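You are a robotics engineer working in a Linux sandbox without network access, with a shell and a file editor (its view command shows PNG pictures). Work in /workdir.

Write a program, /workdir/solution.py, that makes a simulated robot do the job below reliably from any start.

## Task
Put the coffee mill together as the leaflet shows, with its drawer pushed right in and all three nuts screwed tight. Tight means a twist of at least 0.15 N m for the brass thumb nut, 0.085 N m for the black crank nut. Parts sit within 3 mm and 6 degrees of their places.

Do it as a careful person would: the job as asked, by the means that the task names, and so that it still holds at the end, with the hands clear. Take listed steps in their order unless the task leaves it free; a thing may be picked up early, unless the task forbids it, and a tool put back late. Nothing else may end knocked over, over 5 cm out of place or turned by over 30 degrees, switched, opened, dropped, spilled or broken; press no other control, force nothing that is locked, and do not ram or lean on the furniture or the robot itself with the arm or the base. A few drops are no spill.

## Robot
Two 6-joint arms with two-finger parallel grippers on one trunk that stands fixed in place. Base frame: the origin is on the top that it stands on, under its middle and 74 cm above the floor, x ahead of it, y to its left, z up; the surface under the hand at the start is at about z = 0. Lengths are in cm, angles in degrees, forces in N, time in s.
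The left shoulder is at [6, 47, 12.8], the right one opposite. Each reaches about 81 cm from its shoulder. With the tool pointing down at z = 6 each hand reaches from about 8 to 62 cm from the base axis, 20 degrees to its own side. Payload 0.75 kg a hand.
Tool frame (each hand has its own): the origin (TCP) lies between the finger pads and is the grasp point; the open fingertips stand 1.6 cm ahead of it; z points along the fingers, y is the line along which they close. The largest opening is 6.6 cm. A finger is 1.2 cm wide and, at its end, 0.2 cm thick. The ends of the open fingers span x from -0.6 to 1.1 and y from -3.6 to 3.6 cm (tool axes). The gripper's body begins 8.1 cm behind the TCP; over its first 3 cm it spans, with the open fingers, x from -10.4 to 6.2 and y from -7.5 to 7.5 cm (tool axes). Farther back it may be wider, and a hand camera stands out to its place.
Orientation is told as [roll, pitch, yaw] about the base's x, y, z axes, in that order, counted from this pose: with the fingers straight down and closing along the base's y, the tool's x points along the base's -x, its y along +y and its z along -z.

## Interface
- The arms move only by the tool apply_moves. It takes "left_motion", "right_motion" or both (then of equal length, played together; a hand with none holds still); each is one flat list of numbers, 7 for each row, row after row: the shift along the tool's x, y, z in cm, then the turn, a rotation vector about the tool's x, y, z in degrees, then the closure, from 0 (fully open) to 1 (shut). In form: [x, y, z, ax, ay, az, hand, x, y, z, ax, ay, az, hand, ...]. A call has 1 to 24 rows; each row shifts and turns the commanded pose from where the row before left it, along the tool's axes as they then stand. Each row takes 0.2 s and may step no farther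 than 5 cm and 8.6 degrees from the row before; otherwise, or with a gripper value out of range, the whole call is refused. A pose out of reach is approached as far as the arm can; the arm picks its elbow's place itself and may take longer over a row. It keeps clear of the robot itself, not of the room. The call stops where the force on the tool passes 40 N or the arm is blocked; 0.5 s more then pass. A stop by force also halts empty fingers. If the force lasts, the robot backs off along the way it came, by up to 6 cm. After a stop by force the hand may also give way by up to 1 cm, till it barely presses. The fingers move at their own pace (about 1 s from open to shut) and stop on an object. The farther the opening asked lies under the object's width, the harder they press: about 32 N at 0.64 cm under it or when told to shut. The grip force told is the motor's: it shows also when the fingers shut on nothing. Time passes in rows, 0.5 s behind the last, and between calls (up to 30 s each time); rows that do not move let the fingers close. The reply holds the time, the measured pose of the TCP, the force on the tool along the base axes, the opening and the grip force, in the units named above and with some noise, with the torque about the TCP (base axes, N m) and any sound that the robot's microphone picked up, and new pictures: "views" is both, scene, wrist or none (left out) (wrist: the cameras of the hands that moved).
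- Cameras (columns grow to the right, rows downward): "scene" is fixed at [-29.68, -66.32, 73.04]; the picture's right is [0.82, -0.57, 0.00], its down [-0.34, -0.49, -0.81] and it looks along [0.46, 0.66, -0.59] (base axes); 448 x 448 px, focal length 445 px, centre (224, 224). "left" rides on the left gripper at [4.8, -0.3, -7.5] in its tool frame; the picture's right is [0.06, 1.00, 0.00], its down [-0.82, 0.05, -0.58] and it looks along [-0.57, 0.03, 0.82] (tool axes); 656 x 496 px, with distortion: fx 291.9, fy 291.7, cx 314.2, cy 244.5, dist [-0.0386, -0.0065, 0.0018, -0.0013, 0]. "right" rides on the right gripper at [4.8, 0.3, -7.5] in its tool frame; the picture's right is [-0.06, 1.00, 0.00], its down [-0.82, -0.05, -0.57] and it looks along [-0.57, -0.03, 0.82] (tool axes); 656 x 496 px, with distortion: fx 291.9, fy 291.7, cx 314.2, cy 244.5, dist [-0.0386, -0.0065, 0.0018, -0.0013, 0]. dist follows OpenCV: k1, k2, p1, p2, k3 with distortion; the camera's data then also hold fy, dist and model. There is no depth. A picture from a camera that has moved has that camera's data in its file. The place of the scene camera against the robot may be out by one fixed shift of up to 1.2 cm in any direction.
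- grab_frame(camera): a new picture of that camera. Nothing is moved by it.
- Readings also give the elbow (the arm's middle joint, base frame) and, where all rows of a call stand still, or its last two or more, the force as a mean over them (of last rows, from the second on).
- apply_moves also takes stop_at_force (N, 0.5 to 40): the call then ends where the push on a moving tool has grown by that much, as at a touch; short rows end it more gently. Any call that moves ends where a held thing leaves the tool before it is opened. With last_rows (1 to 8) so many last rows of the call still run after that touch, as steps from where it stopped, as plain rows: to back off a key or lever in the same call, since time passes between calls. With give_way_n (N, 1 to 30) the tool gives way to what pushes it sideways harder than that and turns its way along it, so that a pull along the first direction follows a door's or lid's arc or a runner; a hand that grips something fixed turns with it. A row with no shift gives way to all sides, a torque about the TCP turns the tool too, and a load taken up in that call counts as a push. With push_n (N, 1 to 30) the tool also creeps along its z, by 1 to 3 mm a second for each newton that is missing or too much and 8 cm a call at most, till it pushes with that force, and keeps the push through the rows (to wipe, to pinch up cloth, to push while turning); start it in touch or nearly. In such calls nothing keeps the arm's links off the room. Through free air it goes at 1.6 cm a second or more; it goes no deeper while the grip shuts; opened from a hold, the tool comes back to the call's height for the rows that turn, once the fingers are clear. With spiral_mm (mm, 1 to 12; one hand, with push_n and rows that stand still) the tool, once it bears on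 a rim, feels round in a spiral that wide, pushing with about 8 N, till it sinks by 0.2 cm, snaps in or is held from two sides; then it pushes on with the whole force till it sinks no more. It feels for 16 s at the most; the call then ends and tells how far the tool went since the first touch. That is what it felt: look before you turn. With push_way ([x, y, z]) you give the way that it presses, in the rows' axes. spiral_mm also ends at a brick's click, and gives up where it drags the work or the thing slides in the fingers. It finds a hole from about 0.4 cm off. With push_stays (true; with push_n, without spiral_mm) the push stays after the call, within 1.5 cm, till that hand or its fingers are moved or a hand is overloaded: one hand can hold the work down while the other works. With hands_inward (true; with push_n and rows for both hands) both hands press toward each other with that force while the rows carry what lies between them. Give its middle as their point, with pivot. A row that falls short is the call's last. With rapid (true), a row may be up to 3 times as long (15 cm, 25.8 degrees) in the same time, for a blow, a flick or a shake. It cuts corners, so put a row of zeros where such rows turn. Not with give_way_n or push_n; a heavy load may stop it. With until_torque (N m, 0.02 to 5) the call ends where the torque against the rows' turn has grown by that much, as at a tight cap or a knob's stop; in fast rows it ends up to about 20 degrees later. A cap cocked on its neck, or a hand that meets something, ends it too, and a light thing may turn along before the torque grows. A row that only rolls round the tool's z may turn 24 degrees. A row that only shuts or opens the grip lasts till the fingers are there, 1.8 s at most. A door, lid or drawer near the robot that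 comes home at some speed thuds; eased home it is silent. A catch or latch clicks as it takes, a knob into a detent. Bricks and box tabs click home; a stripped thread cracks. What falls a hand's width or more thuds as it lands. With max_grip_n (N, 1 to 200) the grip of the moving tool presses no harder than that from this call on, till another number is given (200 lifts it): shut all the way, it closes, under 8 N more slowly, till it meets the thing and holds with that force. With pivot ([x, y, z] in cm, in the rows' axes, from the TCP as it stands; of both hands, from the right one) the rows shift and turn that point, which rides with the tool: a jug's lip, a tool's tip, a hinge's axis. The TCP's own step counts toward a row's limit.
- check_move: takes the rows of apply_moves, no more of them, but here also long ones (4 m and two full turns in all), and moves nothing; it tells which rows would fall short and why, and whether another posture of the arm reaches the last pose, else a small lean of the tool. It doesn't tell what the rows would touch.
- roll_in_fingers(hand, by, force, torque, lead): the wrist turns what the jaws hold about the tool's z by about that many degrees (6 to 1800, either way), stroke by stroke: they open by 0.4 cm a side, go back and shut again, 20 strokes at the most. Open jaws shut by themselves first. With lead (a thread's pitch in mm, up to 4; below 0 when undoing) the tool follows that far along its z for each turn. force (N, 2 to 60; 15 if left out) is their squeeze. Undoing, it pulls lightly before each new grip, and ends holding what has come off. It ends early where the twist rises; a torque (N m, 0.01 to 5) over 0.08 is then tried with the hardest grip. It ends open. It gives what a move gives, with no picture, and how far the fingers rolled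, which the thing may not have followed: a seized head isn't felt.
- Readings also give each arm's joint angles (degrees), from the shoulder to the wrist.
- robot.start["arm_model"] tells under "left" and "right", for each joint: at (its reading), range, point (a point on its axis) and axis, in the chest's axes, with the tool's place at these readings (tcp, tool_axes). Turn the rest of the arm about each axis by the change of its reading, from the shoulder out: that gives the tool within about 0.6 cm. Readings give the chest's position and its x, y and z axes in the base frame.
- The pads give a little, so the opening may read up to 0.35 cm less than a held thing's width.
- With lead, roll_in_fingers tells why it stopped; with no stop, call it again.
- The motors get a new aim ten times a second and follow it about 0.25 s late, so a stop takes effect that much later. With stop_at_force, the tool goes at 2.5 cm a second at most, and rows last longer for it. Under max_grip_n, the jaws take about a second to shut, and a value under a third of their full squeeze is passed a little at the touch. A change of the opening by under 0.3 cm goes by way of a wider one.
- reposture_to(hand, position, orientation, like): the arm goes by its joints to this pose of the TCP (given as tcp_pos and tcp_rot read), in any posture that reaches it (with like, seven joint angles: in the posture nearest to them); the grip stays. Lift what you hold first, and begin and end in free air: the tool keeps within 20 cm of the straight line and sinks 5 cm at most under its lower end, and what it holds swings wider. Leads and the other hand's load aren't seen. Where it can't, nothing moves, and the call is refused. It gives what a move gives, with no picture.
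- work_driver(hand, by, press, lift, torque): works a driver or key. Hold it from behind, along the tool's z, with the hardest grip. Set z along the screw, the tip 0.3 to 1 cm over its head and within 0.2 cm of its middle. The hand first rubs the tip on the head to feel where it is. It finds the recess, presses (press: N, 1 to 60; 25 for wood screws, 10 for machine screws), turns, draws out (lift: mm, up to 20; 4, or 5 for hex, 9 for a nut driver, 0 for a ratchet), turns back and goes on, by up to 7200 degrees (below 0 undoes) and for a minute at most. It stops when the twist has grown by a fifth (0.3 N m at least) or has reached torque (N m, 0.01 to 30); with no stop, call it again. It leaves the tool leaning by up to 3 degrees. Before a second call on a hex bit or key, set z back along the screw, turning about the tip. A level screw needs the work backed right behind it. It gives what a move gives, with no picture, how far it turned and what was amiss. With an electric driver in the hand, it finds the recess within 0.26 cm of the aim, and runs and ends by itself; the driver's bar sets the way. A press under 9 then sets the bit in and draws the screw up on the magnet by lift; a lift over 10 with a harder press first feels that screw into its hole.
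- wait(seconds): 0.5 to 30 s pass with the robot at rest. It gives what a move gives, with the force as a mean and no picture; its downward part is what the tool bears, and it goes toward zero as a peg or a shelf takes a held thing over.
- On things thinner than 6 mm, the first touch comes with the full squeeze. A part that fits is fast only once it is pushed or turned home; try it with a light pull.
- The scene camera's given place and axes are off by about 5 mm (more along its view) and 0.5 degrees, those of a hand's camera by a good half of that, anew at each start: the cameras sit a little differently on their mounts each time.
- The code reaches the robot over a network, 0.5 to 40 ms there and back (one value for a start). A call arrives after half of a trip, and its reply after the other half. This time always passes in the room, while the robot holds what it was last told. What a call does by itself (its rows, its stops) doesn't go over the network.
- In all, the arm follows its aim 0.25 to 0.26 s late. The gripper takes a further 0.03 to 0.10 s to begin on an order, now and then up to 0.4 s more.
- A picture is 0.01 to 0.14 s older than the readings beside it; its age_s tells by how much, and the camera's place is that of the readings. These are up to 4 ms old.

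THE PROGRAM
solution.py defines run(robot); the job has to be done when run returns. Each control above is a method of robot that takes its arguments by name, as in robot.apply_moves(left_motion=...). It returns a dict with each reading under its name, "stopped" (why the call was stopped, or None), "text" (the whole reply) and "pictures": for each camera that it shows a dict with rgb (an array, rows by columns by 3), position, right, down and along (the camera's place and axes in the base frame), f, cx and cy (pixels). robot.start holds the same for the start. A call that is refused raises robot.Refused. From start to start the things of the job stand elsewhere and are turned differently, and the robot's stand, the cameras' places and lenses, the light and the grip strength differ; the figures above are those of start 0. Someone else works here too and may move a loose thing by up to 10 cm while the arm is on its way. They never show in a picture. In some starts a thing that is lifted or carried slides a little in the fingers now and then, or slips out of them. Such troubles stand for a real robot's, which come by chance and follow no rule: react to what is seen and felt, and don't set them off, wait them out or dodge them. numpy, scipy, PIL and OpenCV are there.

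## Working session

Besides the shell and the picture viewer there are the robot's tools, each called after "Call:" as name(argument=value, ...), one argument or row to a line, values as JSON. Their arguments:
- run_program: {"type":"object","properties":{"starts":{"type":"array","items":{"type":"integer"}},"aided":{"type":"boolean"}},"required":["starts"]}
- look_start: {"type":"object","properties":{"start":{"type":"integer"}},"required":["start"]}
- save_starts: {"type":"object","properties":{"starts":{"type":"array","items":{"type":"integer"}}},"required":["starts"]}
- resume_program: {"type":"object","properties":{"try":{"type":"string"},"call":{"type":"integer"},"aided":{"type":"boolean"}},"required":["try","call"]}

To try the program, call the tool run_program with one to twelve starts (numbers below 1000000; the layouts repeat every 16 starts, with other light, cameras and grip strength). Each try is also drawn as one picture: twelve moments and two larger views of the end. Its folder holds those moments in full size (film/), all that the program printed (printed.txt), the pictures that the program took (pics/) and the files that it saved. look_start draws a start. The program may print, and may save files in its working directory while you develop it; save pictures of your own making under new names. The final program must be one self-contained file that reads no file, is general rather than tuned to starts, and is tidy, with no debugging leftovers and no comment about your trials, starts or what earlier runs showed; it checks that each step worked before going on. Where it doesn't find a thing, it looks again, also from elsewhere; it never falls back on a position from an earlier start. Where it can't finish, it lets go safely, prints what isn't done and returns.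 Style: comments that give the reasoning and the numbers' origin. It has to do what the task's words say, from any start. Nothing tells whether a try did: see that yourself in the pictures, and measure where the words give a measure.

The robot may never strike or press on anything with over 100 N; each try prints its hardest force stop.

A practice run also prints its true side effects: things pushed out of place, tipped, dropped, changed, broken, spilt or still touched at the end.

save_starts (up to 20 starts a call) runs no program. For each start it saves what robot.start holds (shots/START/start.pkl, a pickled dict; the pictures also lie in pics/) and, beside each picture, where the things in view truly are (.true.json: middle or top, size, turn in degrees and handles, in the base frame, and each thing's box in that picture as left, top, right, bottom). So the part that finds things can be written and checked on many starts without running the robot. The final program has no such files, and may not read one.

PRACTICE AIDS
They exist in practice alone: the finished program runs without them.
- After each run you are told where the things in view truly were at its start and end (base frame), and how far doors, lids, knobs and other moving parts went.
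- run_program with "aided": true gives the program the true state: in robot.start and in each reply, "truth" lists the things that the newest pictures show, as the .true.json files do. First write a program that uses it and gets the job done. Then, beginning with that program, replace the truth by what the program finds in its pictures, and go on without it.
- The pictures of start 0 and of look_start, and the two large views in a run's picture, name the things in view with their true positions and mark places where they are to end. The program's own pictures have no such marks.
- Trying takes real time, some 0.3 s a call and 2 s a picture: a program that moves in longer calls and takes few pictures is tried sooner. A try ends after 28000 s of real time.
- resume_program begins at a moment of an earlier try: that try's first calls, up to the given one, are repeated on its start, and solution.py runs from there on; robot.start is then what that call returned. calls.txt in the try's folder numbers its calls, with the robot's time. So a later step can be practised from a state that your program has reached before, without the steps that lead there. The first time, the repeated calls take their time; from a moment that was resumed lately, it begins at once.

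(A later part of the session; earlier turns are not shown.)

```bash
cd /workdir; cat src/c_arm.py
```

```text
# ------------------------------------------------------------------------------------------ the arms

OPEN = 6.6  # the largest opening
FINGERTIP = 1.58  # ahead of the TCP


class FingerEdges:
    """The edges of the open fingers that the hand's own camera sees, as measured in its pictures."""

    def __init__(self, width):
        lines = np.array([[(0.8, 0, 1.576), (-0.02, 0, 1.576), (0, -1, 0)],  # from, to, outward
                          [(0.882, 0.21, 1.5), (1.767, 2.224, -3), (1, 0, 0)],
                          [(-0.196, 0.018, 1.394), (-2.341, 0.618, -4.5), (-1, -1, 0)],
                          [(0.93, 0.76, -4.31), (0.779, 0.637, -3.416), (-1, 0, 0)]])
        lines[:, :2, 1] += width / 2
        start, end, self.outward = np.repeat(np.concatenate([lines, lines * [1, -1, 1]]), 24, axis=0).swapaxes(0, 1)
        self.points = start + (end - start) * np.tile((np.arange(24) + 0.5) / 24, 8)[:, None]
        self.tangents = unit(end - start)

    def outline(self, pose, others=()):
        return np.arange(len(self.points)), np.ones(len(self.points), bool)


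def finger_solids(width):
    """Both fingers, slightly too thick, for what they hide from the camera."""
    blade = capped(rect(-3.16, 2.46, 0.74, 3.36, -6.5), rect(-0.19, 0.96, -0.06, 0.24, 1.64))
    bulge = np.array([(1.85, -3.7), (2.3, -4), (2.75, -4.6), (2.85, -5.3), (2.6, -6), (3.2, -7.2), (0, -7.2), (0, -3.7)])
    root = capped(*(np.insert(bulge, 1, y, axis=1) for y in (0.55, 2.6)))
    one = [loft + [0, width / 2, 0] for loft in (blade, root)]
    return Shape(*one, *((loft * [1, -1, 1])[:, ::-1] for loft in one), pitch=9)


def hand_boxes(width):
    """Boxes (low corner, high corner) round the hand in tool axes, measured in the other hand's pictures."""
    y = width / 2
    finger = np.array([[(-0.45, y, 0.8), (1.05, y + 0.55, 1.6)], [(-0.75, y, 0), (1.2, y + 0.9, 0.8)],
                       [(-1.6, y + 0.15, -2.3), (1.65, y + 1.8, 0)], [(-2.9, y + 0.4, -8.1), (2.9, y + 2.7, -2.3)]])
    body = np.array([[(-2.4, -7.5, -10.5), (2.4, 7.5, -8.1)],  # the rail
                     [(-3.5, -3, -11), (6.2, 3, -8.1)],  # the links that drive the fingers
                     [(3.3, -2.1, -8.1), (6.2, 2.1, -6.9)],  # the camera
                     [(-10.6, -2.4, -14.5), (-3, 2.4, -9.6)],  # the housing that stands out
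                     [(-3.3, -3.3, -23.5), (3.3, 3.3, -10.5)]])  # the wrist
    return np.concatenate([finger, np.sort(finger * [1, -1, 1], axis=1), body])


def box_distance(boxes, points):
    """The least distance from the boxes to the points; below 0 where a point is inside."""
    if not len(points):
        return 99.0
    beyond = np.abs(points[:, None] - boxes.mean(1)) - (boxes[:, 1] - boxes[:, 0]) / 2
    return float((norm(np.maximum(beyond, 0), axis=-1) + np.minimum(beyond.max(-1), 0)).min())


def lowest(boxes, pose):
    """The height of the boxes' lowest corner."""
    return (boxes * pose[2, :3]).min(1).sum(1).min() + pose[2, 3]


def distance_to(cloud, boxes, pose, enough):
    """The least distance from boxes to a cloud (a k-d tree), but no more than enough."""
    middles, radii = apply(pose, boxes.mean(1)), norm(boxes[:, 1] - boxes[:, 0], axis=1) / 2
    back = inv(pose)
    for k in np.flatnonzero(cloud.query(middles, distance_upper_bound=radii.max() + enough)[0] < radii + enough):
        near = cloud.data[cloud.query_ball_point(middles[k], radii[k] + max(enough, 0))]
        enough = min(enough, box_distance(boxes[k:k + 1], apply(back, near)))
    return enough


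class Trouble(Exception):
    """A step did not work; it may be worth another try."""


class Arm:
    """One arm.  Its methods take and give true poses: its readings, corrected by `errors`."""

    JOINTS = [0, 1, 3, 4, 5, 6]  # of the seven readings, the third is no joint

    def __init__(self, robot, name):
        self.robot, self.name, start = robot, name, robot.start
        model, chest = start["arm_model"][name], np.array(start["chest position"])
        self.zero, self.limits, self.hinges, axes = (np.array(model[key], float)[self.JOINTS]
                                                     for key in ("at", "range", "point", "axis"))
        self.hinges, self.axes = self.hinges + chest, unit(axes)
        self.spins = np.zeros((6, 4, 4))  # each joint's turn is the exponential of this matrix times its angle
        self.spins[:, :3, :3] = np.cross(np.eye(3), self.axes[:, None])
        self.spins[:, :3, 3] = np.cross(self.hinges, self.axes)
        left, _, right = np.linalg.svd(np.transpose(model["tool_axes"]))
        self.zero_tool = frame(model["tcp"] + chest, left @ right)
        self.side = np.sign(self.hinges[0, 1])
        self.errors = np.zeros(9)  # what to add to the six joint readings, and a shift of the whole arm
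        self.lead = np.zeros(6)  # how far each joint's aim lies ahead of the joint
        self.closure = 0.0
        self.held = self.grasp = None  # the part in the hand, and its pose in tool axes
        self.read(start)

        # The camera sits some millimetres off its told place.  The open fingers show by how much.
        view = View(start["pictures"][name])
        self.told_mount = inv(self.reading) @ view.told

        def mount(x):
            return frame(x[:3]) @ self.told_mount @ frame(turn=x[3:])

        edges = FingerEdges(self.width)
        fit = best_fit(lambda: [Outline(view, edges, lambda x: inv(mount(x)), step=dark_inside)],
                       0.4 * np.vstack([np.zeros(6), np.eye(6)[:2], -np.eye(6)[:2]]), [0.3] * 3 + [0.2] * 3,
                       (14, 8, 5, 3, 2, 1, 0.7), enough=0.85)
        self.mount, self.mount_score = mount(fit.x), fit.score

    # Kinematics

    def chain(self, joints):
        """The tool's pose as it would be read at these joint angles, its Jacobian, and the joints' places."""
        angles = np.radians(joints - self.zero)[:, None, None]
        turns = np.eye(4) + np.sin(angles) * self.spins + (1 - np.cos(angles)) * self.spins @ self.spins
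        links = np.array(list(itertools.accumulate(turns, np.matmul)))
        places = (links[:, :3, :3] @ self.hinges[..., None])[..., 0] + links[:, :3, 3]
        axes = (links[:, :3, :3] @ self.axes[..., None])[..., 0]
        pose = links[-1] @ self.zero_tool
        return pose, np.vstack([np.radians(np.cross(axes, pose[:3, 3] - places)).T, axes.T]), places

    def unchain(self, pose, joints):
        """Joint angles for a pose as it would be read, by Newton's method; None if it is out of reach."""
        joints = np.array(joints, float)
        for _ in range(14):
            here, slopes, _ = self.chain(joints)
            left = gap(pose, here)
            if np.abs(left).max() < 2e-3:
                return joints
            step = np.linalg.solve(slopes.T @ slopes + 1e-6 * np.eye(6), slopes.T @ left)
            joints += step * min(1, 45 / np.abs(step).max())
        return None

    def refined(self, pose, joints):
        """Joint angles from the reading of the tool's pose, which is finer than their own."""
        finer = self.unchain(pose, joints)
        return joints if finer is None else finer

    def tool_at(self, joints, errors=None):
        errors = self.errors if errors is None else errors
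        return frame(errors[6:]) @ self.chain(joints + errors[:6])[0]

    def joints_for(self, pose, near=None):
        """Joint readings for a true pose; None where the arm can't or shouldn't go.

        A new plan (near: None) leaves 3 degrees more to spare, for the corrections that will follow.
        """
        spare = 3 if near is None else 0
        if near is None:  # elbow up, facing the pose, and rolled about right
            near = np.array([bearing(self.hinges[0], pose[:2, 3]) * self.axes[0, 2], 10, 80, 0, 90, 0])
            here, slopes, _ = self.chain(near)
            near[5] = np.clip(gap(pose, here)[3:] @ slopes[3:, 5], -145, 145)
        joints = self.unchain(frame(-self.errors[6:]) @ pose, near + self.errors[:6])
        if joints is None:
            return None
        joints -= self.errors[:6]
        joints[5] = near[5] + wrap(joints[5] - near[5]) if abs(near[5]) < 150 else wrap(joints[5])
        # Furniture stands close by: leaning back, the right arm meets it at 25 degrees, the left at 32.
        # An elbow (straight at 11 degrees) or a wrist within 10 degrees of straight is near a singularity.
        low = np.maximum(self.limits[:, 0] + 2, [-180, -27 - 3 * self.side, 21, -100, 10 if near[4] > 0 else -180, -180])
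        high = np.minimum(self.limits[:, 1] - 2, [180, 180, 180, 100, 180 if near[4] > 0 else -10, 180])
        fits = (joints > np.minimum(low + spare, near - 0.3)) & (joints < np.maximum(high - spare, near + 0.3))
        return joints if fits.all() else None

    @property
    def tool(self):
        return self.tool_at(self.joints)

    @property
    def wound(self):
        """The last joint's angle, counted about the tool's z: the way that tightens a nut."""
        return self.joints[5] * np.sign(self.axes[5] @ self.zero_tool[:3, 2])

    def read(self, reply):
        roll, pitch, yaw = map(rot, np.diag(reply[self.name + "_tcp_rot"]))
        self.reading = frame(reply[self.name + "_tcp_pos"], yaw @ pitch @ roll @ FINGERS_DOWN)
        self.joints = self.refined(self.reading, np.array(reply[self.name + "_joint angles"])[self.JOINTS])
        self.width, self.squeeze = reply[self.name + "_width"], reply[self.name + "_finger_force"]
        self.force = np.array(reply[self.name + "_wrist_force"])
        self.torque = np.array(reply[self.name + "_ft_torque"])

    def look(self):
        view = View(self.robot.grab_frame(camera=self.name)["pictures"][self.name])
        view.arm, view.joints = self, self.refined(view.told @ inv(self.told_mount), self.joints)
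        view.pose = self.tool_at(view.joints) @ self.mount
        view.fingers = [(finger_solids(self.width), inv(self.mount))]
        return view

    # Motion

    def slack(self):
        """How far a joint's aim must lead before friction lets it move; the shoulder's grows with reach."""
        reach = norm(self.reading[:2, 3] - self.hinges[0, :2])
        return np.array([0.12, 0.2 + 0.012 * reach, 0.45, 0.12, 0.27, 0.13])

    def rows(self, path):
        """The steps (shift and turn) from each of a list of joint angles to the next."""
        poses = [self.chain(joints)[0] for joints in path]
        return [gap(inv(a) @ b, np.eye(4)) for a, b in zip(poses, poses[1:])]

    def motion(self, rows):
        return {self.name + "_motion": [float(value) for row in rows for value in (*row, self.closure)]}

    def allows(self, path):
        """Asks the robot whether it would follow a path; near its own body it would swerve."""
        path = np.array([self.joints, *path])
        along = np.r_[0, np.cumsum(np.abs(np.diff(path, axis=0)).max(1) + 1e-6)]
        even = np.column_stack([np.interp(np.linspace(0, along[-1], 25), along, joint) for joint in path.T])
        return "short" not in self.robot.check_move(**self.motion(self.rows(even)))["text"]

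    def play(self, rows, **options):
        """Plays rows with the present closure.  Returns why they stopped, or None."""
        for first in range(0, len(rows), 24):
            self.reply = self.robot.apply_moves(**self.motion(rows[first:first + 24]), **options)
            self.read(self.reply)
            if self.reply["stopped"] or "out of reach" in self.reply["text"]:
                self.lead = np.zeros(6)  # a stop sets the aim to where the arm is
                return self.reply["stopped"] or f"the {self.name} arm falls short of its way"
        return None

    def follow(self, path, pace=1.0, wiggle=0.0):
        """Goes through a list of joint angles, with each joint's aim leading by what friction takes.

        The last joint may wiggle to and fro meanwhile, by so many degrees, once in eight rows.
        """
        before, slack = self.joints, self.slack()
        aims, last = [before + self.lead], before
        for joints in path:
            # Rows of 3 cm and 7 degrees at a pace of 1.  Joints that are there already get no lead.
            sizes = np.abs(self.rows(np.linspace(last, joints, 5))).reshape(4, 2, 3)
            count = int(np.ceil(4 * (norm(sizes, axis=2) / [3, 7]).max() / pace))
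            way = np.clip((joints - last) / 0.06, -1, 1)
            aims += list(np.linspace(last, joints, max(count, 1) + 1)[1:] + slack * way)
            last = joints
        aims = np.array(aims)
        aims[:, 5] += wiggle * np.sin(np.linspace(0, 2 * np.pi * (len(aims) // 8), len(aims)))
        stopped = self.play(self.rows([*aims, aims[-1]]))  # the last row lets the arm come to rest
        if not stopped:
            # A joint that has moved trails by just the slack, one that hasn't by no more than that.
            # Each call's aim scatters by some 0.1 degrees, so a short move is not believed in full.
            self.lead, moved = aims[-1] - self.joints, self.joints - before
            slack, sure = self.slack(), np.clip(np.abs(moved) / 0.1 - 0.5, 0, 1)
            trail = sure * slack * np.where(way == 0, np.sign(moved), np.sign(way))
            trail += (1 - sure) * np.clip(self.lead, -slack, slack)
            self.lead += (trail - self.lead) * min(1, 0.6 + np.abs(moved).max() / 10)
        return stopped

    def line(self, start, end, joints):
        """Joint angles along a straight line, from joints (at start) on; None if it leaves the reach."""
        size, path = gap(end, start), [joints]
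        for share in np.linspace(0, 1, 2 + int(max(norm(size[:3]) / 2.9, norm(size[3:]) / 6.9)))[1:]:
            path.append(self.joints_for(between(start, end, share), path[-1]))
            if path[-1] is None:
                return None
        return path[1:]

    def slide(self, goal, **options):
        """Goes straight to a pose.  Returns why it stopped, or None."""
        path = self.line(self.tool, goal, self.joints)
        if path is None:
            raise Trouble(f"the {self.name} arm can't go straight to {goal[:3, 3].round(1)}")
        return self.follow(path, **options)

    def glide(self, goal, until, step=0.3, back=UP):
        """Nears goal along a line, till a distance is left, in steps that each correct the last.

        Joints that keep moving one way trail steadily, so this ends within about 0.5 mm of the line;
        correcting on the spot makes them reverse, and is out by up to 3 mm.  False if it is held up.
        """
        missed, left = [], (self.tool - goal)[:3, 3] @ back
        while left > until + 0.1:
            before, stride = left, (left - until) / np.ceil((left - until) / step)
            if self.slide(frame(back * (left - stride)) @ goal, pace=0.5):
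                return False
            left = (self.tool - goal)[:3, 3] @ back
            missed = missed + [stride - before + left] if before - left < 0.4 * stride else []
            if len(missed) > 1 and left < until + 0.25:  # as good as there, and perhaps in touch
                break
            if len(missed) > 1 and sum(missed) > 0.55:  # friction alone can swallow up to 0.5 cm
                return False
        return True

    def press(self, force, distance=0.0, turn=0.0, **options):
        """Creeps down, for about a distance at most, till it pushes with a force; it may turn its load meanwhile."""
        tool, joints = self.tool, self.joints
        down = inv(self.reading)[:3, :3] @ -UP
        rows = [np.zeros(6)] * int(np.clip(4 + distance / 0.2, 4, 24))  # it creeps about 0.2 cm in a row
        if turn:
            axis, path = frame((tool @ self.grasp)[:3, 3]), [joints]
            for angle in np.linspace(0, turn, 23)[1:]:
                step = self.joints_for(axis @ flat(0, 0, angle) @ inv(axis) @ tool, path[-1])
                path.append(path[-1] if step is None else step)
            rows = self.rows(path) + rows[:2]
        self.play(rows, push_n=force, push_way=down.tolist(), **options)
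        self.lead = np.zeros(6) if self.reply["stopped"] else self.slack() * np.clip((self.joints - joints) / 0.3, -1, 1)

    def roll(self, angle, advance=0.0, **options):
        """Turns the last joint alone, after a small advance along the fingers.  Returns why it stopped, or None."""
        count = max(1, int(np.ceil(abs(angle) / 22)))
        rows = [np.array([0, 0, advance, 0, 0, 0])] * bool(advance) + [np.array([0, 0, 0, 0, 0, angle / count])] * count
        return self.play(rows + [np.zeros(6)], **options)

    def grip(self, width, force=200):
        """Opens or shuts the fingers toward a width.  A force of 200 sets no limit."""
        self.closure = float(np.clip(1 - width / OPEN, 0, 1))
        return self.play([np.zeros(6)], max_grip_n=force)

    # Keeping clear

    def clearance(self, pose, cloud, width=None, enough=3.0):
        """The hand's least distance to a cloud and, but for the fingertips, to the table."""
        boxes = hand_boxes(self.width if width is None else width)
        return distance_to(cloud, boxes, pose, min(enough, lowest(boxes[boxes[:, 0, 2] < 0], pose)))

    def room(self, path, cloud):
        """The least distance that hand, load and forearm keep along a path, up to 2 cm."""
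        least = 2.0
        for start, end in zip(path, path[1:]):
            for joints in np.linspace(start, end, 1 + int(np.ceil(np.abs(end - start).max() / 3))):
                pose, _, places = self.chain(joints + self.errors[:6])
                pose = frame(self.errors[6:]) @ pose
                forearm = cloud.query(np.linspace(places[2], places[4], 6), distance_upper_bound=6)[0].min()
                least = self.clearance(pose, cloud, enough=min(least, pose[2, 3] - 1.6, forearm - 4))  # 8 cm wide
                if self.held:
                    load, where = self.held.shape.bounds[None], pose @ self.grasp
                    least = distance_to(cloud, load, where, min(least, lowest(load, where)))
                if least < 0.4:
                    return least
        return least

    def rest_pose(self):
        """Well to the arm's own side, clear of the other arm's work."""
        return hand_pose((31.5, 41 * self.side, 21), -14 * self.side)

    def rise(self, pose, joints):
        """Joint angles straight above a pose, every 3 cm, as far as the arm reaches."""
        steps = [joints]
        while len(steps) < 8 and steps[-1] is not None:
            steps.append(self.joints_for(raised(pose, 3 * len(steps)), steps[-1]))
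        return [step for step in steps if step is not None]

    def route(self, goal, cloud, near=None):
        """A clear path to goal: straight up, across in the joints' own arcs, straight down; or None."""
        joints = self.joints_for(goal, near)
        if joints is None:
            return None
        ups, downs = self.rise(self.tool, self.joints), self.rise(goal, joints)
        rooms = [[self.room([step, step], cloud) for step in steps] for steps in (ups, downs)]
        vias = [[]] + [[self.joints_for(hand_pose((23, 27 * self.side, z), -50 * self.side))] for z in (18, 27)]
        # Low ways are short and gentle on what may fall: each 3 cm of height must gain 0.5 cm of room.
        choices = itertools.product(range(len(ups)), range(len(downs)), range(3))
        best, merit = None, -np.inf
        for cost, up, down, via in sorted((max(up, down) / 4 + (up + down) / 8 + via, up, down, via)
                                          for up, down, via in choices):
            needed = max(0.4, merit + cost)
            if min(rooms[0][up], rooms[1][down]) > needed:
                room = self.room([ups[up], *vias[via], downs[down]], cloud)
                path = ups[1:up + 1] + vias[via] + downs[down::-1]
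                if room > needed and self.allows(path):
                    best, merit = path, room - cost
        return best

    def travel(self, goal, cloud, path=None, near=None):
        path = path or self.route(goal, cloud, near)
        if path is None:
            raise Trouble(f"the {self.name} arm has no clear way to {goal[:3, 3].round(1)}")
        stopped = self.follow(path)
        if stopped:
            raise Trouble(stopped)

    def viewpoint(self, target, distance, yaw, lean=0.0, above=22):
        """The tool pose that shows a target at a distance, so many degrees above the picture's middle."""
        pose = hand_pose((0, 0, 0), yaw, lean)
        spot = distance * np.array([0, -np.sin(np.radians(above)), np.cos(np.radians(above))])
        return frame(np.asarray(target) - apply(pose @ self.mount, spot)) @ pose
```

```bash
cd /workdir; cat src/d_parts.py src/f_cell.py
```

```text
# ----------------------------------------------------------------------------------------- the parts
# Sizes were measured in close pictures.  Each part's origin is the middle of its underside.

TOP = 10.0  # the case's top face; its front faces its own -x
STUDS = ((-5.6, 5.6), (5.6, -5.6))
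FRONT, FLOOR = -6.42, 1.0  # the case's front face and the floor of the drawer's opening

CASE = Shape(
    capped(square(7.5, 0.4, 0), square(7.5, 0.4, 0.93), square(-FRONT, 0, FLOOR),
           square(-FRONT, 0, 8.7), square(7.1, 0.4, 8.7), square(7.1, 0.4, TOP),
           *turned([(2.5, TOP), (2.5, 8.6), (1.7, 8.6), (1.7, 7.4), (0.45, 7.4), (0.45, 6.4)])),
    box(FRONT - 0.002, -6, -2.9, 2.9, FLOOR, 5.5),  # only the rim of the opening
    box(FRONT - 0.03, -6, -3.12, 3.12, 6.65, 8),  # the name plate
    *(capped(*turned([(0.24, TOP), (0.24, 11.7)], stud, 12)) for stud in STUDS), pitch=0.2)

DRAWER = Shape(  # origin: behind the front plate
    capped(rect(0, 10.5, -2.8, 2.8, 0), rect(0, 10.5, -2.8, 2.8, 4.25),
           rect(0.4, 10.1, -2.4, 2.4, 4.25), rect(0.4, 10.1, -2.4, 2.4, 0.4)),
    box(-0.5, 0, -3.3, 3.3, 0, 4.7),
    along_x(capped(*turned([(0.45, 0.5), (0.45, 1.3), (0.9, 1.55), (0.9, 2.35), (0.75, 2.5)], (2.35, 0), 24))), pitch=0.15)

SPINDLE = Shape(
    capped(*turned([(0.4, 0), (0.4, 1.1), (1.54, 1.1), (1.33, 2.3), (0.83, 3.7), (0.52, 3.7), (0.52, 8.9)]),
           hexagon(0.91, 8.9), hexagon(0.91, 10.7), *turned([(0.3, 10.9), (0.3, 11.75), (0.2, 11.85)])))
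BLOCK = Shape(capped(square(3.2, 0.5, 0), square(3.2, 0.5, 1.8)), pitch=0.15)

BURR = Shape(ring(*turned([(1.88, 0), (2.27, 0), (2.4, 0.13), (2.4, 2.05), (2.25, 2.2), (1.88, 2.2)])))

EAR_RIM = np.where((loop(1, 0, n=24)[:, :1] < -0.01) & [True, False, False], 3, loop(1.09, 0, (7.92, 0), 24))
EAR = [ring(loop(0.38, 0, (7.92, 0), 24), EAR_RIM, EAR_RIM + [0, 0, 0.42], loop(0.38, 0.42, (7.92, 0), 24)),
       box(-0.58, 0.58, 1.05, 3.9, 3.5, 3.998)]
HOPPER = Shape(  # the ears lie along x, the bridge along y
    ring(*turned([(2.48, 0), (3.35, 0), (3.35, 0.48), (2.88, 0.48), (3.2, 1.3), (3.7, 2.2), (4.02, 3.1), (4.2, 4),
                  (3.89, 4), (3.4, 2.2), (2.48, 0.4)])),
    ring(*turned([(0.86, 2.8), (1.3, 2.8), (1.3, 4), (0.86, 4)])),
    *EAR, *(loft * [-1, -1, 1] for loft in EAR), pitch=0.12)

THUMB_NUT = Shape(capped(*turned([(0.8, 0), (0.8, 1.3), (1.03, 1.5), (1.03, 2.4), (0.89, 2.65)])))
BUSH = Shape(ring(*turned([(0.56, 0), (0.75, 0), (0.75, 0.8), (1.1, 0.8), (1.1, 1.89), (0.99, 2), (0.56, 2)])))
COVER = Shape(ring(*turned([(1.14, 0), (4.3, 0), (4.3, 0.23), (1.7, 0.32), (1.7, 1.11), (1.61, 1.2), (1.14, 1.2)], n=48)))
COLLAR = Shape(ring(hexagon(0.98, 0), notched(1.94, 0.24, 0), notched(1.94, 0.24, 0.9), hexagon(0.98, 0.9)))
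CRANK = Shape(  # the knob lies toward +x
    ring(hexagon(0.98, 0), loop(1.1, 0), loop(1.1, 0.93), hexagon(0.98, 0.93)),
    box(0.9, 6.8, -0.43, 0.43, 0, 0.45), box(-3.7, -0.9, -0.43, 0.43, 0, 0.45),
    capped(*turned([(1.27, 0), (1.27, 1.1), (1.05, 1.3)], (-3.8, 0))),
    capped(*turned([(0.52, 0.45), (0.6, 1), (0.94, 1.9), (0.96, 2.4), (0.65, 3.08)], (6.24, 0), 24)))
CRANK_NUT = Shape(capped(*turned([(1.12, 0), (1.12, 1), (0.99, 1.4), (0.75, 1.7), (0.42, 1.91), (0.1, 2)])))

# The leaflet stands on an easel, facing its own -x; the robot's mast stands at the base's origin.
LEAFLET = Shape(capped(rect(0, 19.3, -21, 21, 0), rect(13, 14, -21, 21, 26.5)), pitch=0.5)
MAST = Shape(capped(*turned([(4.7, 0), (4.7, 4.2), (2.7, 4.5)]), loop(2.7, 10, (-0.7, 0)), loop(2.1, 14, (-1.9, 0)),
                    loop(1.8, 50, (-13, 0))), pitch=9)  # with the margin that check_move shows the robot to keep
ARM_FOOT = Shape(capped(*turned([(10.6, 0), (10.6, 1.2), (6, 1.2), (6, 8), (5, 8), (5, 16)], n=18)), pitch=9)
KEEP_OUT = Shape(capped(*turned([(9.6, 0), (9.6, 15)])), pitch=9)  # what the robot keeps clear round each foot
WALL = Shape(box(51.5, 51.6, -25, 55, 0, 45), pitch=9)  # the table, 60 cm deep, stands against it


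# How a part is held: its width there, the place of the fingertips in the part's axes, the hand's yaws
# against it, how far toward the camera the part lies on the pads (0.35: their middle; 0: the roll axis),
# and the shifts of that place along the part's x that will do for merely setting it aside.
Grip = namedtuple("Grip", "width point yaws ahead shifts", defaults=(range(-180, 180, 15), 0.35, (0,)))


class Thing:
    """Something on the table.  It is sought by its colour, in a map of the table at the height `level`.

    period is the least turn after which it looks the same; 0 for round things.
    """

    def __init__(self, name, shape, colour=None, level=0.0, period=0, grip=None):
        self.name, self.shape, self.colour, self.level, self.period = name, shape, colour, level, period
        self.grip = grip
        self.pose = None  # on the table; None while unknown, held or mounted
        self.last_seen = np.array([15.0, 0.0])

    def forget(self):
        self.last_seen, self.pose = self.pose[:2, 3], None

    def hold(self, yaw, lean=0):
        """The tool's pose in the part's axes.  Leaning dips a corner of the fingertips, which must clear the table."""
        x, y, z = self.grip.point
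        z = max(z, min(z, 0.5) + 0.7 * abs(np.sin(np.radians(lean))))
        return hand_pose((x, y, z), yaw, lean) @ frame((-self.grip.ahead, 0, -FINGERTIP))

    def aim(self, hold, tool):
        """The tool's pose for a hold, as near to its present heading as the thing's pattern allows."""
        step = {0: 1, 60: 30}.get(self.period, self.period)
        return self.pose @ flat(0, 0, step * np.round(yaw_of(inv(self.pose) @ tool @ inv(hold)) / step)) @ hold

    def alike(self, pose):
        """The poses in which it looks the same as in this one."""
        return [pose @ flat(0, 0, yaw) for yaw in range(0, 360, self.period or 15)]


# ------------------------------------------------------------------------------- what stands where

class Cell:
    """The two arms and all that is known about the table."""

    def __init__(self, robot):
        self.robot = robot
        self.arms = self.left, self.right = Arm(robot, "left"), Arm(robot, "right")
        # The case is too wide for the hand, which pinches the wood between its bore and an edge of its top.
        self.case = Thing("case", CASE, period=90, grip=Grip(4.65, (0, 4.8, TOP - 1), (0, 180)))
        self.leaflet = Thing("leaflet", LEAFLET, "any", 0.3)
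        self.hopper = Thing("hopper", HOPPER, "green", 0.4, 180, Grip(2.6, (0, 0, 3), (90, -90, 75, 105, -75, -105)))
        self.drawer = Thing("drawer", DRAWER, "beech", 2, 360, Grip(5.6, (2, 0, 2.3), (0,), shifts=(0, 3, 5)))
        self.block = Thing("spindle block", BLOCK, "beech", 1.5, 90)
        self.spindle = Thing("spindle", SPINDLE, "steel", 1, 60, Grip(1.04, (0, 0, 5.9)))
        self.cover = Thing("cover", COVER, "brass", 0.2, 0, Grip(3.4, (0, 0, 0.5)))
        self.crank = Thing("crank", CRANK, "steel", 0.4, 360, Grip(2.2, (0, 0, 0.25), (0, 180, 15, -15, 165, -165), 0.15))
        self.burr = Thing("ring burr", BURR, "black", 2.1, 0, Grip(4.8, (0, 0, 1.1)))
        self.collar = Thing("collar", COLLAR, "black", 0.6, 60, Grip(3.7, (0, 0, 0.2), range(-165, 180, 30), 0.15))
        self.crank_nut = Thing("crank nut", CRANK_NUT, "black", 1, 0, Grip(2.24, (0, 0, 0.25), ahead=0.1))
        self.bush = Thing("bush", BUSH, "white", 1.7, 0, Grip(2.2, (0, 0, 1.05)))
        self.thumb_nuts = [Thing("thumb nut", THUMB_NUT, "brass", 2, 0, Grip(2.06, (0, 0, 1.1), ahead=0)) for _ in STUDS]
        # Large things are sought first: their knobs and bosses could pass for the small ones.
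        self.loose = [self.hopper, self.drawer, self.block, self.spindle, self.cover, self.crank, self.burr,
                      self.collar, self.crank_nut, self.bush, *self.thumb_nuts]
        self.mounted = {}  # part: its pose in the case's axes
        self.surveyed = False

    def on_case(self, case=None, but=()):
        case = self.case.pose if case is None else case
        return [(part.shape, case @ pose) for part, pose in self.mounted.items() if part not in but]

    def known(self, but=()):
        """(shape, pose) of everything whose place is known."""
        things = [thing for thing in (self.case, self.leaflet, *self.loose) if thing.pose is not None and thing not in but]
        return [(MAST, frame()), *((ARM_FOOT, flat(*arm.hinges[0, :2])) for arm in self.arms),
                *((thing.shape, thing.pose) for thing in things), *self.on_case(but=but)]

    def cloud(self, but=(), more=()):
        """Points on everything that a hand must keep clear of, and on more (shape, pose)."""
        points = [apply(pose, shape.cloud) for shape, pose in (*self.known(but), *more)] + [WALL.cloud]
        points += [apply(flat(*arm.hinges[0, :2]), KEEP_OUT.cloud) for arm in self.arms]
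        if not self.surveyed:  # parts are under 13 cm high, and the leaflet stands at the far side
            points += [Shape(box(-6, 45, -40, 40, 12, 13), box(38, 55, -55, 8, 0, 27), pitch=9).cloud]
        return cKDTree(np.concatenate(points), leafsize=32, balanced_tree=False)

    def rest(self, arm):
        if norm((arm.tool - arm.rest_pose())[:3, 3]) > 2:
            arm.travel(arm.rest_pose(), self.cloud())

    def other(self, arm):
        return self.right if arm is self.left else self.left

    def nearest_arm(self, pose):
        return min(self.arms, key=lambda arm: norm(arm.hinges[0] - pose[:3, 3]))

    def view_from(self, arm, target, distance, yaw, lean=0, above=22):
        """A picture of a target, from as near the wanted side as the arm can get; None if it can't."""
        cloud = self.cloud()
        for turn, more in itertools.product((0, 20, -20, 45, -45), (0, 7, -7, 15, -15)):
            pose = arm.viewpoint(target, distance, yaw + turn, lean + more, above)
            path = arm.clearance(pose, cloud) > 1.5 and arm.route(pose, cloud)
            if path:
                arm.travel(pose, cloud, path)
                return arm.look()
        return None

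    def tour(self, arm, stops, turn=0):
        """Pictures from a list of stops given for the left arm; the right arm's are their mirror image."""
        self.rest(self.other(arm))
        views = [self.view_from(arm, (x, y * arm.side, z), distance, (yaw + turn) * arm.side, lean, above)
                 for (x, y, z), distance, yaw, lean, above in stops]
        return [view for view in views if view]

    def survey(self):
        """Finds the case, learns the arms' errors from it, and finds the parts."""
        # target, distance, yaw, lean, degrees above the picture's middle
        middle = [((19, 0, TOP), 23, -70, 0, 12), ((19, 0, TOP), 20, -10, 0, 10), ((19, 0, TOP), 20, -135, 0, 8)]
        views, sightings = [], []
        for arm in self.arms:
            for turn in (0, 25, -25):
                new = self.tour(arm, middle, turn)
                views += new
                sightings += filter(None, map(discover_case, new))
                if sum(fit.view.arm is arm for fit in sightings) >= 3:
                    break
            else:
                raise Trouble(f"the {arm.name} hand's camera does not find the case")
            views += self.tour(arm, self.SIDE_STOPS)
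        sightings = face_case(sightings)
        self.case.pose, misfits = calibrate(sightings)
        while misfits.max() > 4 and len(sightings) > 4:  # one that disagrees is a wrong fit
            del sightings[misfits.argmax()]
            self.case.pose, misfits = calibrate(sightings)
        for view in views:
            view.pose = view.arm.tool_at(view.joints) @ view.arm.mount
        search = Search(views, self.known())
        self.leaflet.pose = likely_places(search.evidence(self.leaflet), LEAFLET, range(-20, 21, 4), 1)[0][1]
        search.account_for(LEAFLET, self.leaflet.pose)
        self.surveyed = True
        self.identify(search, [thing for thing in self.loose if thing is not self.spindle])

    SIDE_STOPS = [((6, 12, 0), 30, -100, 0, 22), ((7, 22, 0), 28, -170, 0, 22), ((20, 20, 0), 30, -170, 0, 24),
                  ((5, 30, 0), 28, -100, 14, 24), ((20, 30, 0), 29, -60, 10, 24), ((32, 16, 0), 31, -20, 0, 24)]

    def identify(self, search, things):
        for thing in things:
            fit = search.find(thing)
            thing.pose = fit.pose if fit else None
            if fit:
                search.account_for(thing.shape, thing.pose)
            if fit and thing is self.block:
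                self.spindle.pose = raised(thing.pose, 0.7)
                search.account_for(SPINDLE, self.spindle.pose)
```

```bash
cd /workdir; cat src/g_hand.py
```

```text
# ---------------------------------------------------------------------------------- taking and placing

LEANS = (0, -12, 12, -24, 24, -35, 35)  # of the hand, in the order in which they are tried
ROOMY, TIGHT = 0.8, 0.25  # room round the hand: beyond all errors of its place, and the least worth trying


class Handling(Cell):
    """Picks parts off the table and brings them somewhere."""

    def ease(self, arm, pose, width, cloud, above=3.5, needed=TIGHT):
        """How well a pose suits an arm that comes from above: its room, less a little for a wound-up wrist."""
        joints = arm.joints_for(pose)
        if joints is None or arm.joints_for(raised(pose, above)) is None:
            return None
        room = arm.clearance(pose, cloud, min(width, OPEN), enough=1.5)
        return room - abs(joints[5]) / 150 if room > needed else None

    def chooser(self, thing, goals, height):
        """A function of arm and hold: (ease, goal) for the goal that is easiest to come down to, or None."""
        cloud = self.cloud(but=[thing])

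        def choose(arm, hold):
            eases = [(self.ease(arm, raised(goal @ hold, 1.5), thing.grip.width + 1, cloud, max(height, 3.5)), goal)
                     for goal in goals]
            return max((entry for entry in eases if entry[0] is not None), key=lambda entry: entry[0], default=None)

        return choose

    def grasps(self, thing, cloud, needed, choose=None, leans=LEANS, shifts=(0,)):
        """Yields (arm, hold) that suit both the thing's place and a goal: upright first, the nearer arm first."""
        for arm in sorted(self.arms, key=lambda arm: norm(arm.hinges[0] - thing.pose[:3, 3])):
            for lean in leans:
                holds = [flat(shift, 0) @ thing.hold(yaw, lean) for yaw in thing.grip.yaws for shift in shifts]
                eases = [self.ease(arm, thing.pose @ hold, thing.grip.width + 1.6, cloud, needed=needed) for hold in holds]
                ranked = []
                for ease, k in sorted(((ease, k) for k, ease in enumerate(eases) if ease is not None), reverse=True)[:5]:
                    there = choose(arm, holds[k]) if choose else (0,)
                    if there:
                        ranked.append((ease + there[0], k))
                yield from ((arm, holds[k]) for _, k in sorted(ranked, reverse=True))

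    def spot(self, arm, thing):
        """Looks at a thing from where the hand is.  Returns how far it is from where it was thought to be."""
        view, before = arm.look(), thing.pose
        sought = self.block if thing is self.spindle else thing  # polished steel shows less well than its block
        search = Search([view], self.known(but=[thing, sought]))
        fit = search.judge(sought, sought.pose)
        if not fit:  # its place is hidden from here; the fingers will tell
            return 0.0
        if fit.score < 0.6:  # colours are unsure in the hand's shadow: at the known place, edges do
            fit = search.find(sought) or (fit if fit.worth > 0.4 else None)
        if not fit:
            thing.forget()
            return np.inf
        sought.pose = fit.pose
        if thing is self.spindle:
            thing.pose = locate(SPINDLE, raised(fit.pose, 0.7), [view], [(BLOCK, fit.pose)], (5, 3, 2, 1, 0.8)).pose
        if thing is self.collar:  # its notches repeat every 30 degrees, the hole in it every 60
            fits = [locate(COLLAR, fit.pose @ flat(0, 0, yaw), [view], [], (3, 2, 1, 0.8)) for yaw in range(-10, 50, 10)]
            thing.pose = max(fits, key=lambda fit: fit.outlines[0].match(fit.x)).pose
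        return norm((thing.pose - before)[:2, 3])

    def seek(self, thing):
        """Looks for a thing that is not where it was: round that place first, then all over the table."""
        sought = self.block if thing is self.spindle else thing
        near = sorted(self.arms, key=lambda arm: norm(arm.hinges[0, :2] - thing.last_seen))
        target = (*thing.last_seen, 0)
        heading = bearing(near[0].hinges[0], thing.last_seen)
        self.rest(near[1])
        views = []
        for look in (lambda: [self.view_from(near[0], target, 29, heading + turn, above=16) for turn in (-45, 45)],
                     lambda: self.tour(near[0], self.SIDE_STOPS), lambda: self.tour(near[1], self.SIDE_STOPS),
                     lambda: self.tour(near[0], self.SIDE_STOPS, 40), lambda: self.tour(near[1], self.SIDE_STOPS, 40)):
            views = views[-8:] + [view for view in look() if view]
            if views:
                self.identify(Search(views, self.known(but=[thing, sought])), [sought])
            if thing.pose is not None:
                return
        raise Trouble(f"the {thing.name} is nowhere to be seen")

    def reach_for(self, thing, choose, leans):
        """Brings an open hand over the thing.  Returns (arm, hold), or None if no grasp suits."""
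        cloud, others, shifts = self.cloud(), self.cloud(but=[thing]), (0,) if choose else thing.grip.shifts
        for arm, hold in itertools.chain(*(self.grasps(thing, others, room, choose, leans, shifts) for room in (ROOMY, TIGHT))):
            self.rest(self.other(arm))
            hover = raised(thing.pose @ hold, thing.shape.bounds[1, 2] - thing.grip.point[2] + 2)
            if thing is self.spindle:  # open fingers pass down along its shaft
                hover = raised(thing.pose @ hold, 3.5)
            arm.closure = 0.0
            path = arm.route(hover, cloud)
            beyond = frame(-0.3 * (UP + unit(hover[:3, 3] * [1, 1, 0])))  # a little deeper, and nearer to the mast
            down = path and arm.line(hover, beyond @ thing.pose @ hold, path[-1])
            if down and arm.allows(path + down):
                arm.travel(hover, cloud, path)
                return arm, hold
        return None

    def take(self, thing, choose=None, leans=LEANS):
        """Picks a thing up so that a goal can be chosen for it.  Returns the arm that holds it."""
        for _ in range(6):
            if thing.pose is None:
                self.seek(thing)
            reached = self.reach_for(thing, choose, leans)
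            if not reached and choose:  # it lies awkwardly: take it anyhow and stand it somewhere handier
                self.put_down(self.take(thing))
                reached = self.reach_for(thing, choose, leans)
            if not reached:
                break
            arm, hold = reached
            height = (arm.tool - thing.pose @ hold)[2, 3]
            if self.spot(arm, thing) > 1:
                continue
            goal = thing.aim(hold, arm.tool)
            arm.slide(raised(goal, height))
            arm.closure = max(0.0, 1 - (thing.grip.width + 1.8) / OPEN)
            if arm.glide(goal, 1.1, 1.5) and self.spot(arm, thing) < 0.6 and arm.glide(thing.aim(hold, arm.tool), 0):
                if self.seize(arm, thing, thing.pose):
                    thing.pose = None
                    arm.slide(raised(arm.tool, 2.5), pace=0.3)
                    self.check_load(arm, arm.look())
                    return arm
                arm.grip(max(arm.width, thing.grip.width) + 1.4)
                thing.forget()
            arm.slide(raised(arm.tool, height), pace=0.4)
        raise Trouble(f"the {thing.name} could not be picked up")

    def seize(self, arm, thing, pose):
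        """Shuts the fingers on a thing that stands at a pose.  False if what they hold is not as wide as it."""
        arm.grip(0)
        if abs(arm.width - thing.grip.width) > 0.5:
            return False
        arm.held, arm.grasp = thing, inv(arm.tool) @ pose
        arm.grasp[1, 3] -= apply(arm.grasp, thing.grip.point)[1]  # the jaws draw it to their middle
        return True

    def put_down(self, arm):
        """Stands the held part on a free spot in the middle of the arm's side of the table."""
        thing, cloud = arm.held, self.cloud()
        spots = np.array([(x, y * arm.side, 2) for x in range(8, 34, 2) for y in range(14, 38, 2)])
        merit = np.minimum(cloud.query(spots)[0], 8) - 0.1 * norm(spots - (19, 22 * arm.side, 2), axis=1)
        middle = flat(*-thing.shape.bounds.mean(0)[:2])
        places = [[flat(x, y, yaw) @ middle for yaw in range(0, 360, 30)] for x, y, _ in spots[np.argsort(-merit)[:12]]]
        places = [[goal for goal in goals if distance_to(cloud, thing.shape.bounds[None], goal, 2) > 1.5] for goals in places]
        if thing is self.spindle:  # it only stands in its block
            places = [thing.alike(raised(self.block.pose, 0.7))]
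        for goals in places:
            best = self.chooser(thing, goals, 3)(arm, inv(arm.grasp))
            path = best and arm.route(raised(best[1] @ inv(arm.grasp), 3), cloud)
            if path:
                arm.travel(None, cloud, path)
                self.check_load(arm, arm.look())
                arm.glide(best[1] @ inv(arm.grasp), 0.3, 0.6)
                arm.press(2, 0.3)
                thing.pose = best[1]
                self.let_go(arm, thing.shape.bounds[1, 2] - thing.grip.point[2] + 1.5)
                return
        raise Trouble(f"there is no room to put the {thing.name} down")

    def check_hold(self, arm):
        """Raises Trouble if the held part has slipped out: the fingers then shut farther than its width."""
        thing = arm.held
        if arm.width < thing.grip.width - 0.6:
            arm.held, thing.last_seen = None, arm.tool[:2, 3]
            raise Trouble(f"the {thing.name} has left the fingers")

    def check_load(self, arm, view):
        """Finds how the held part lies in the fingers now."""
        self.check_hold(arm)
        thing = arm.held
        middle = frame((thing.grip.ahead, 0, FINGERTIP - 0.4))
        hiding = in_camera(view, [(CASE, self.case.pose), *self.on_case(but=[thing])])

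        def grasp(x):
            return middle @ twist(x) @ inv(middle) @ arm.grasp

        def fitted(sigma, blurs, starts):
            return best_fit(lambda: [Outline(view, thing.shape, lambda x: inv(arm.mount) @ grasp(x), hiding)],
                            starts, sigma, blurs, 0.75)

        fit = fitted([0.1, 0.05, 0.05, 0.5, 1, 2], (3, 2, 1.5, 1, 0.8), [np.zeros(6)])
        if fit.score < 0.7:  # it can slide along the pads and turn about the line between them
            slips = [np.array([x, 0, z, 0, tip, 0]) for x, z, tip in
                     ((0, 0, 0), (0, 0.3, 0), (0.3, 0, 0), (-0.3, 0, 0), (0, 0, 10), (0, 0, -10))]
            tells = fit.count > 100  # an outline as small as the crank nut's dome tells neither tilt nor distance
            wide = fitted([0.4, 0.05, 0.4, 1, 12, 6] if tells else [0.03, 0.05, 0.4, 0.5, 0.5, 2], (9, 6, 4, 2, 1, 0.8), slips)
            fit = wide if wide.score > fit.score + 0.08 else fit
        if fit.score < 0.5:  # it may have gone only just now, before the fingers could follow
            arm.grip(0)
            self.check_hold(arm)
        arm.grasp = grasp(fit.x)
        return fit

    def let_go(self, arm, rise, play=1.4):
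        """Opens the fingers by some play and lifts them off the part."""
        arm.grip(arm.width + play)
        arm.held = None
        arm.slide(raised(arm.tool, rise), pace=0.4)
```

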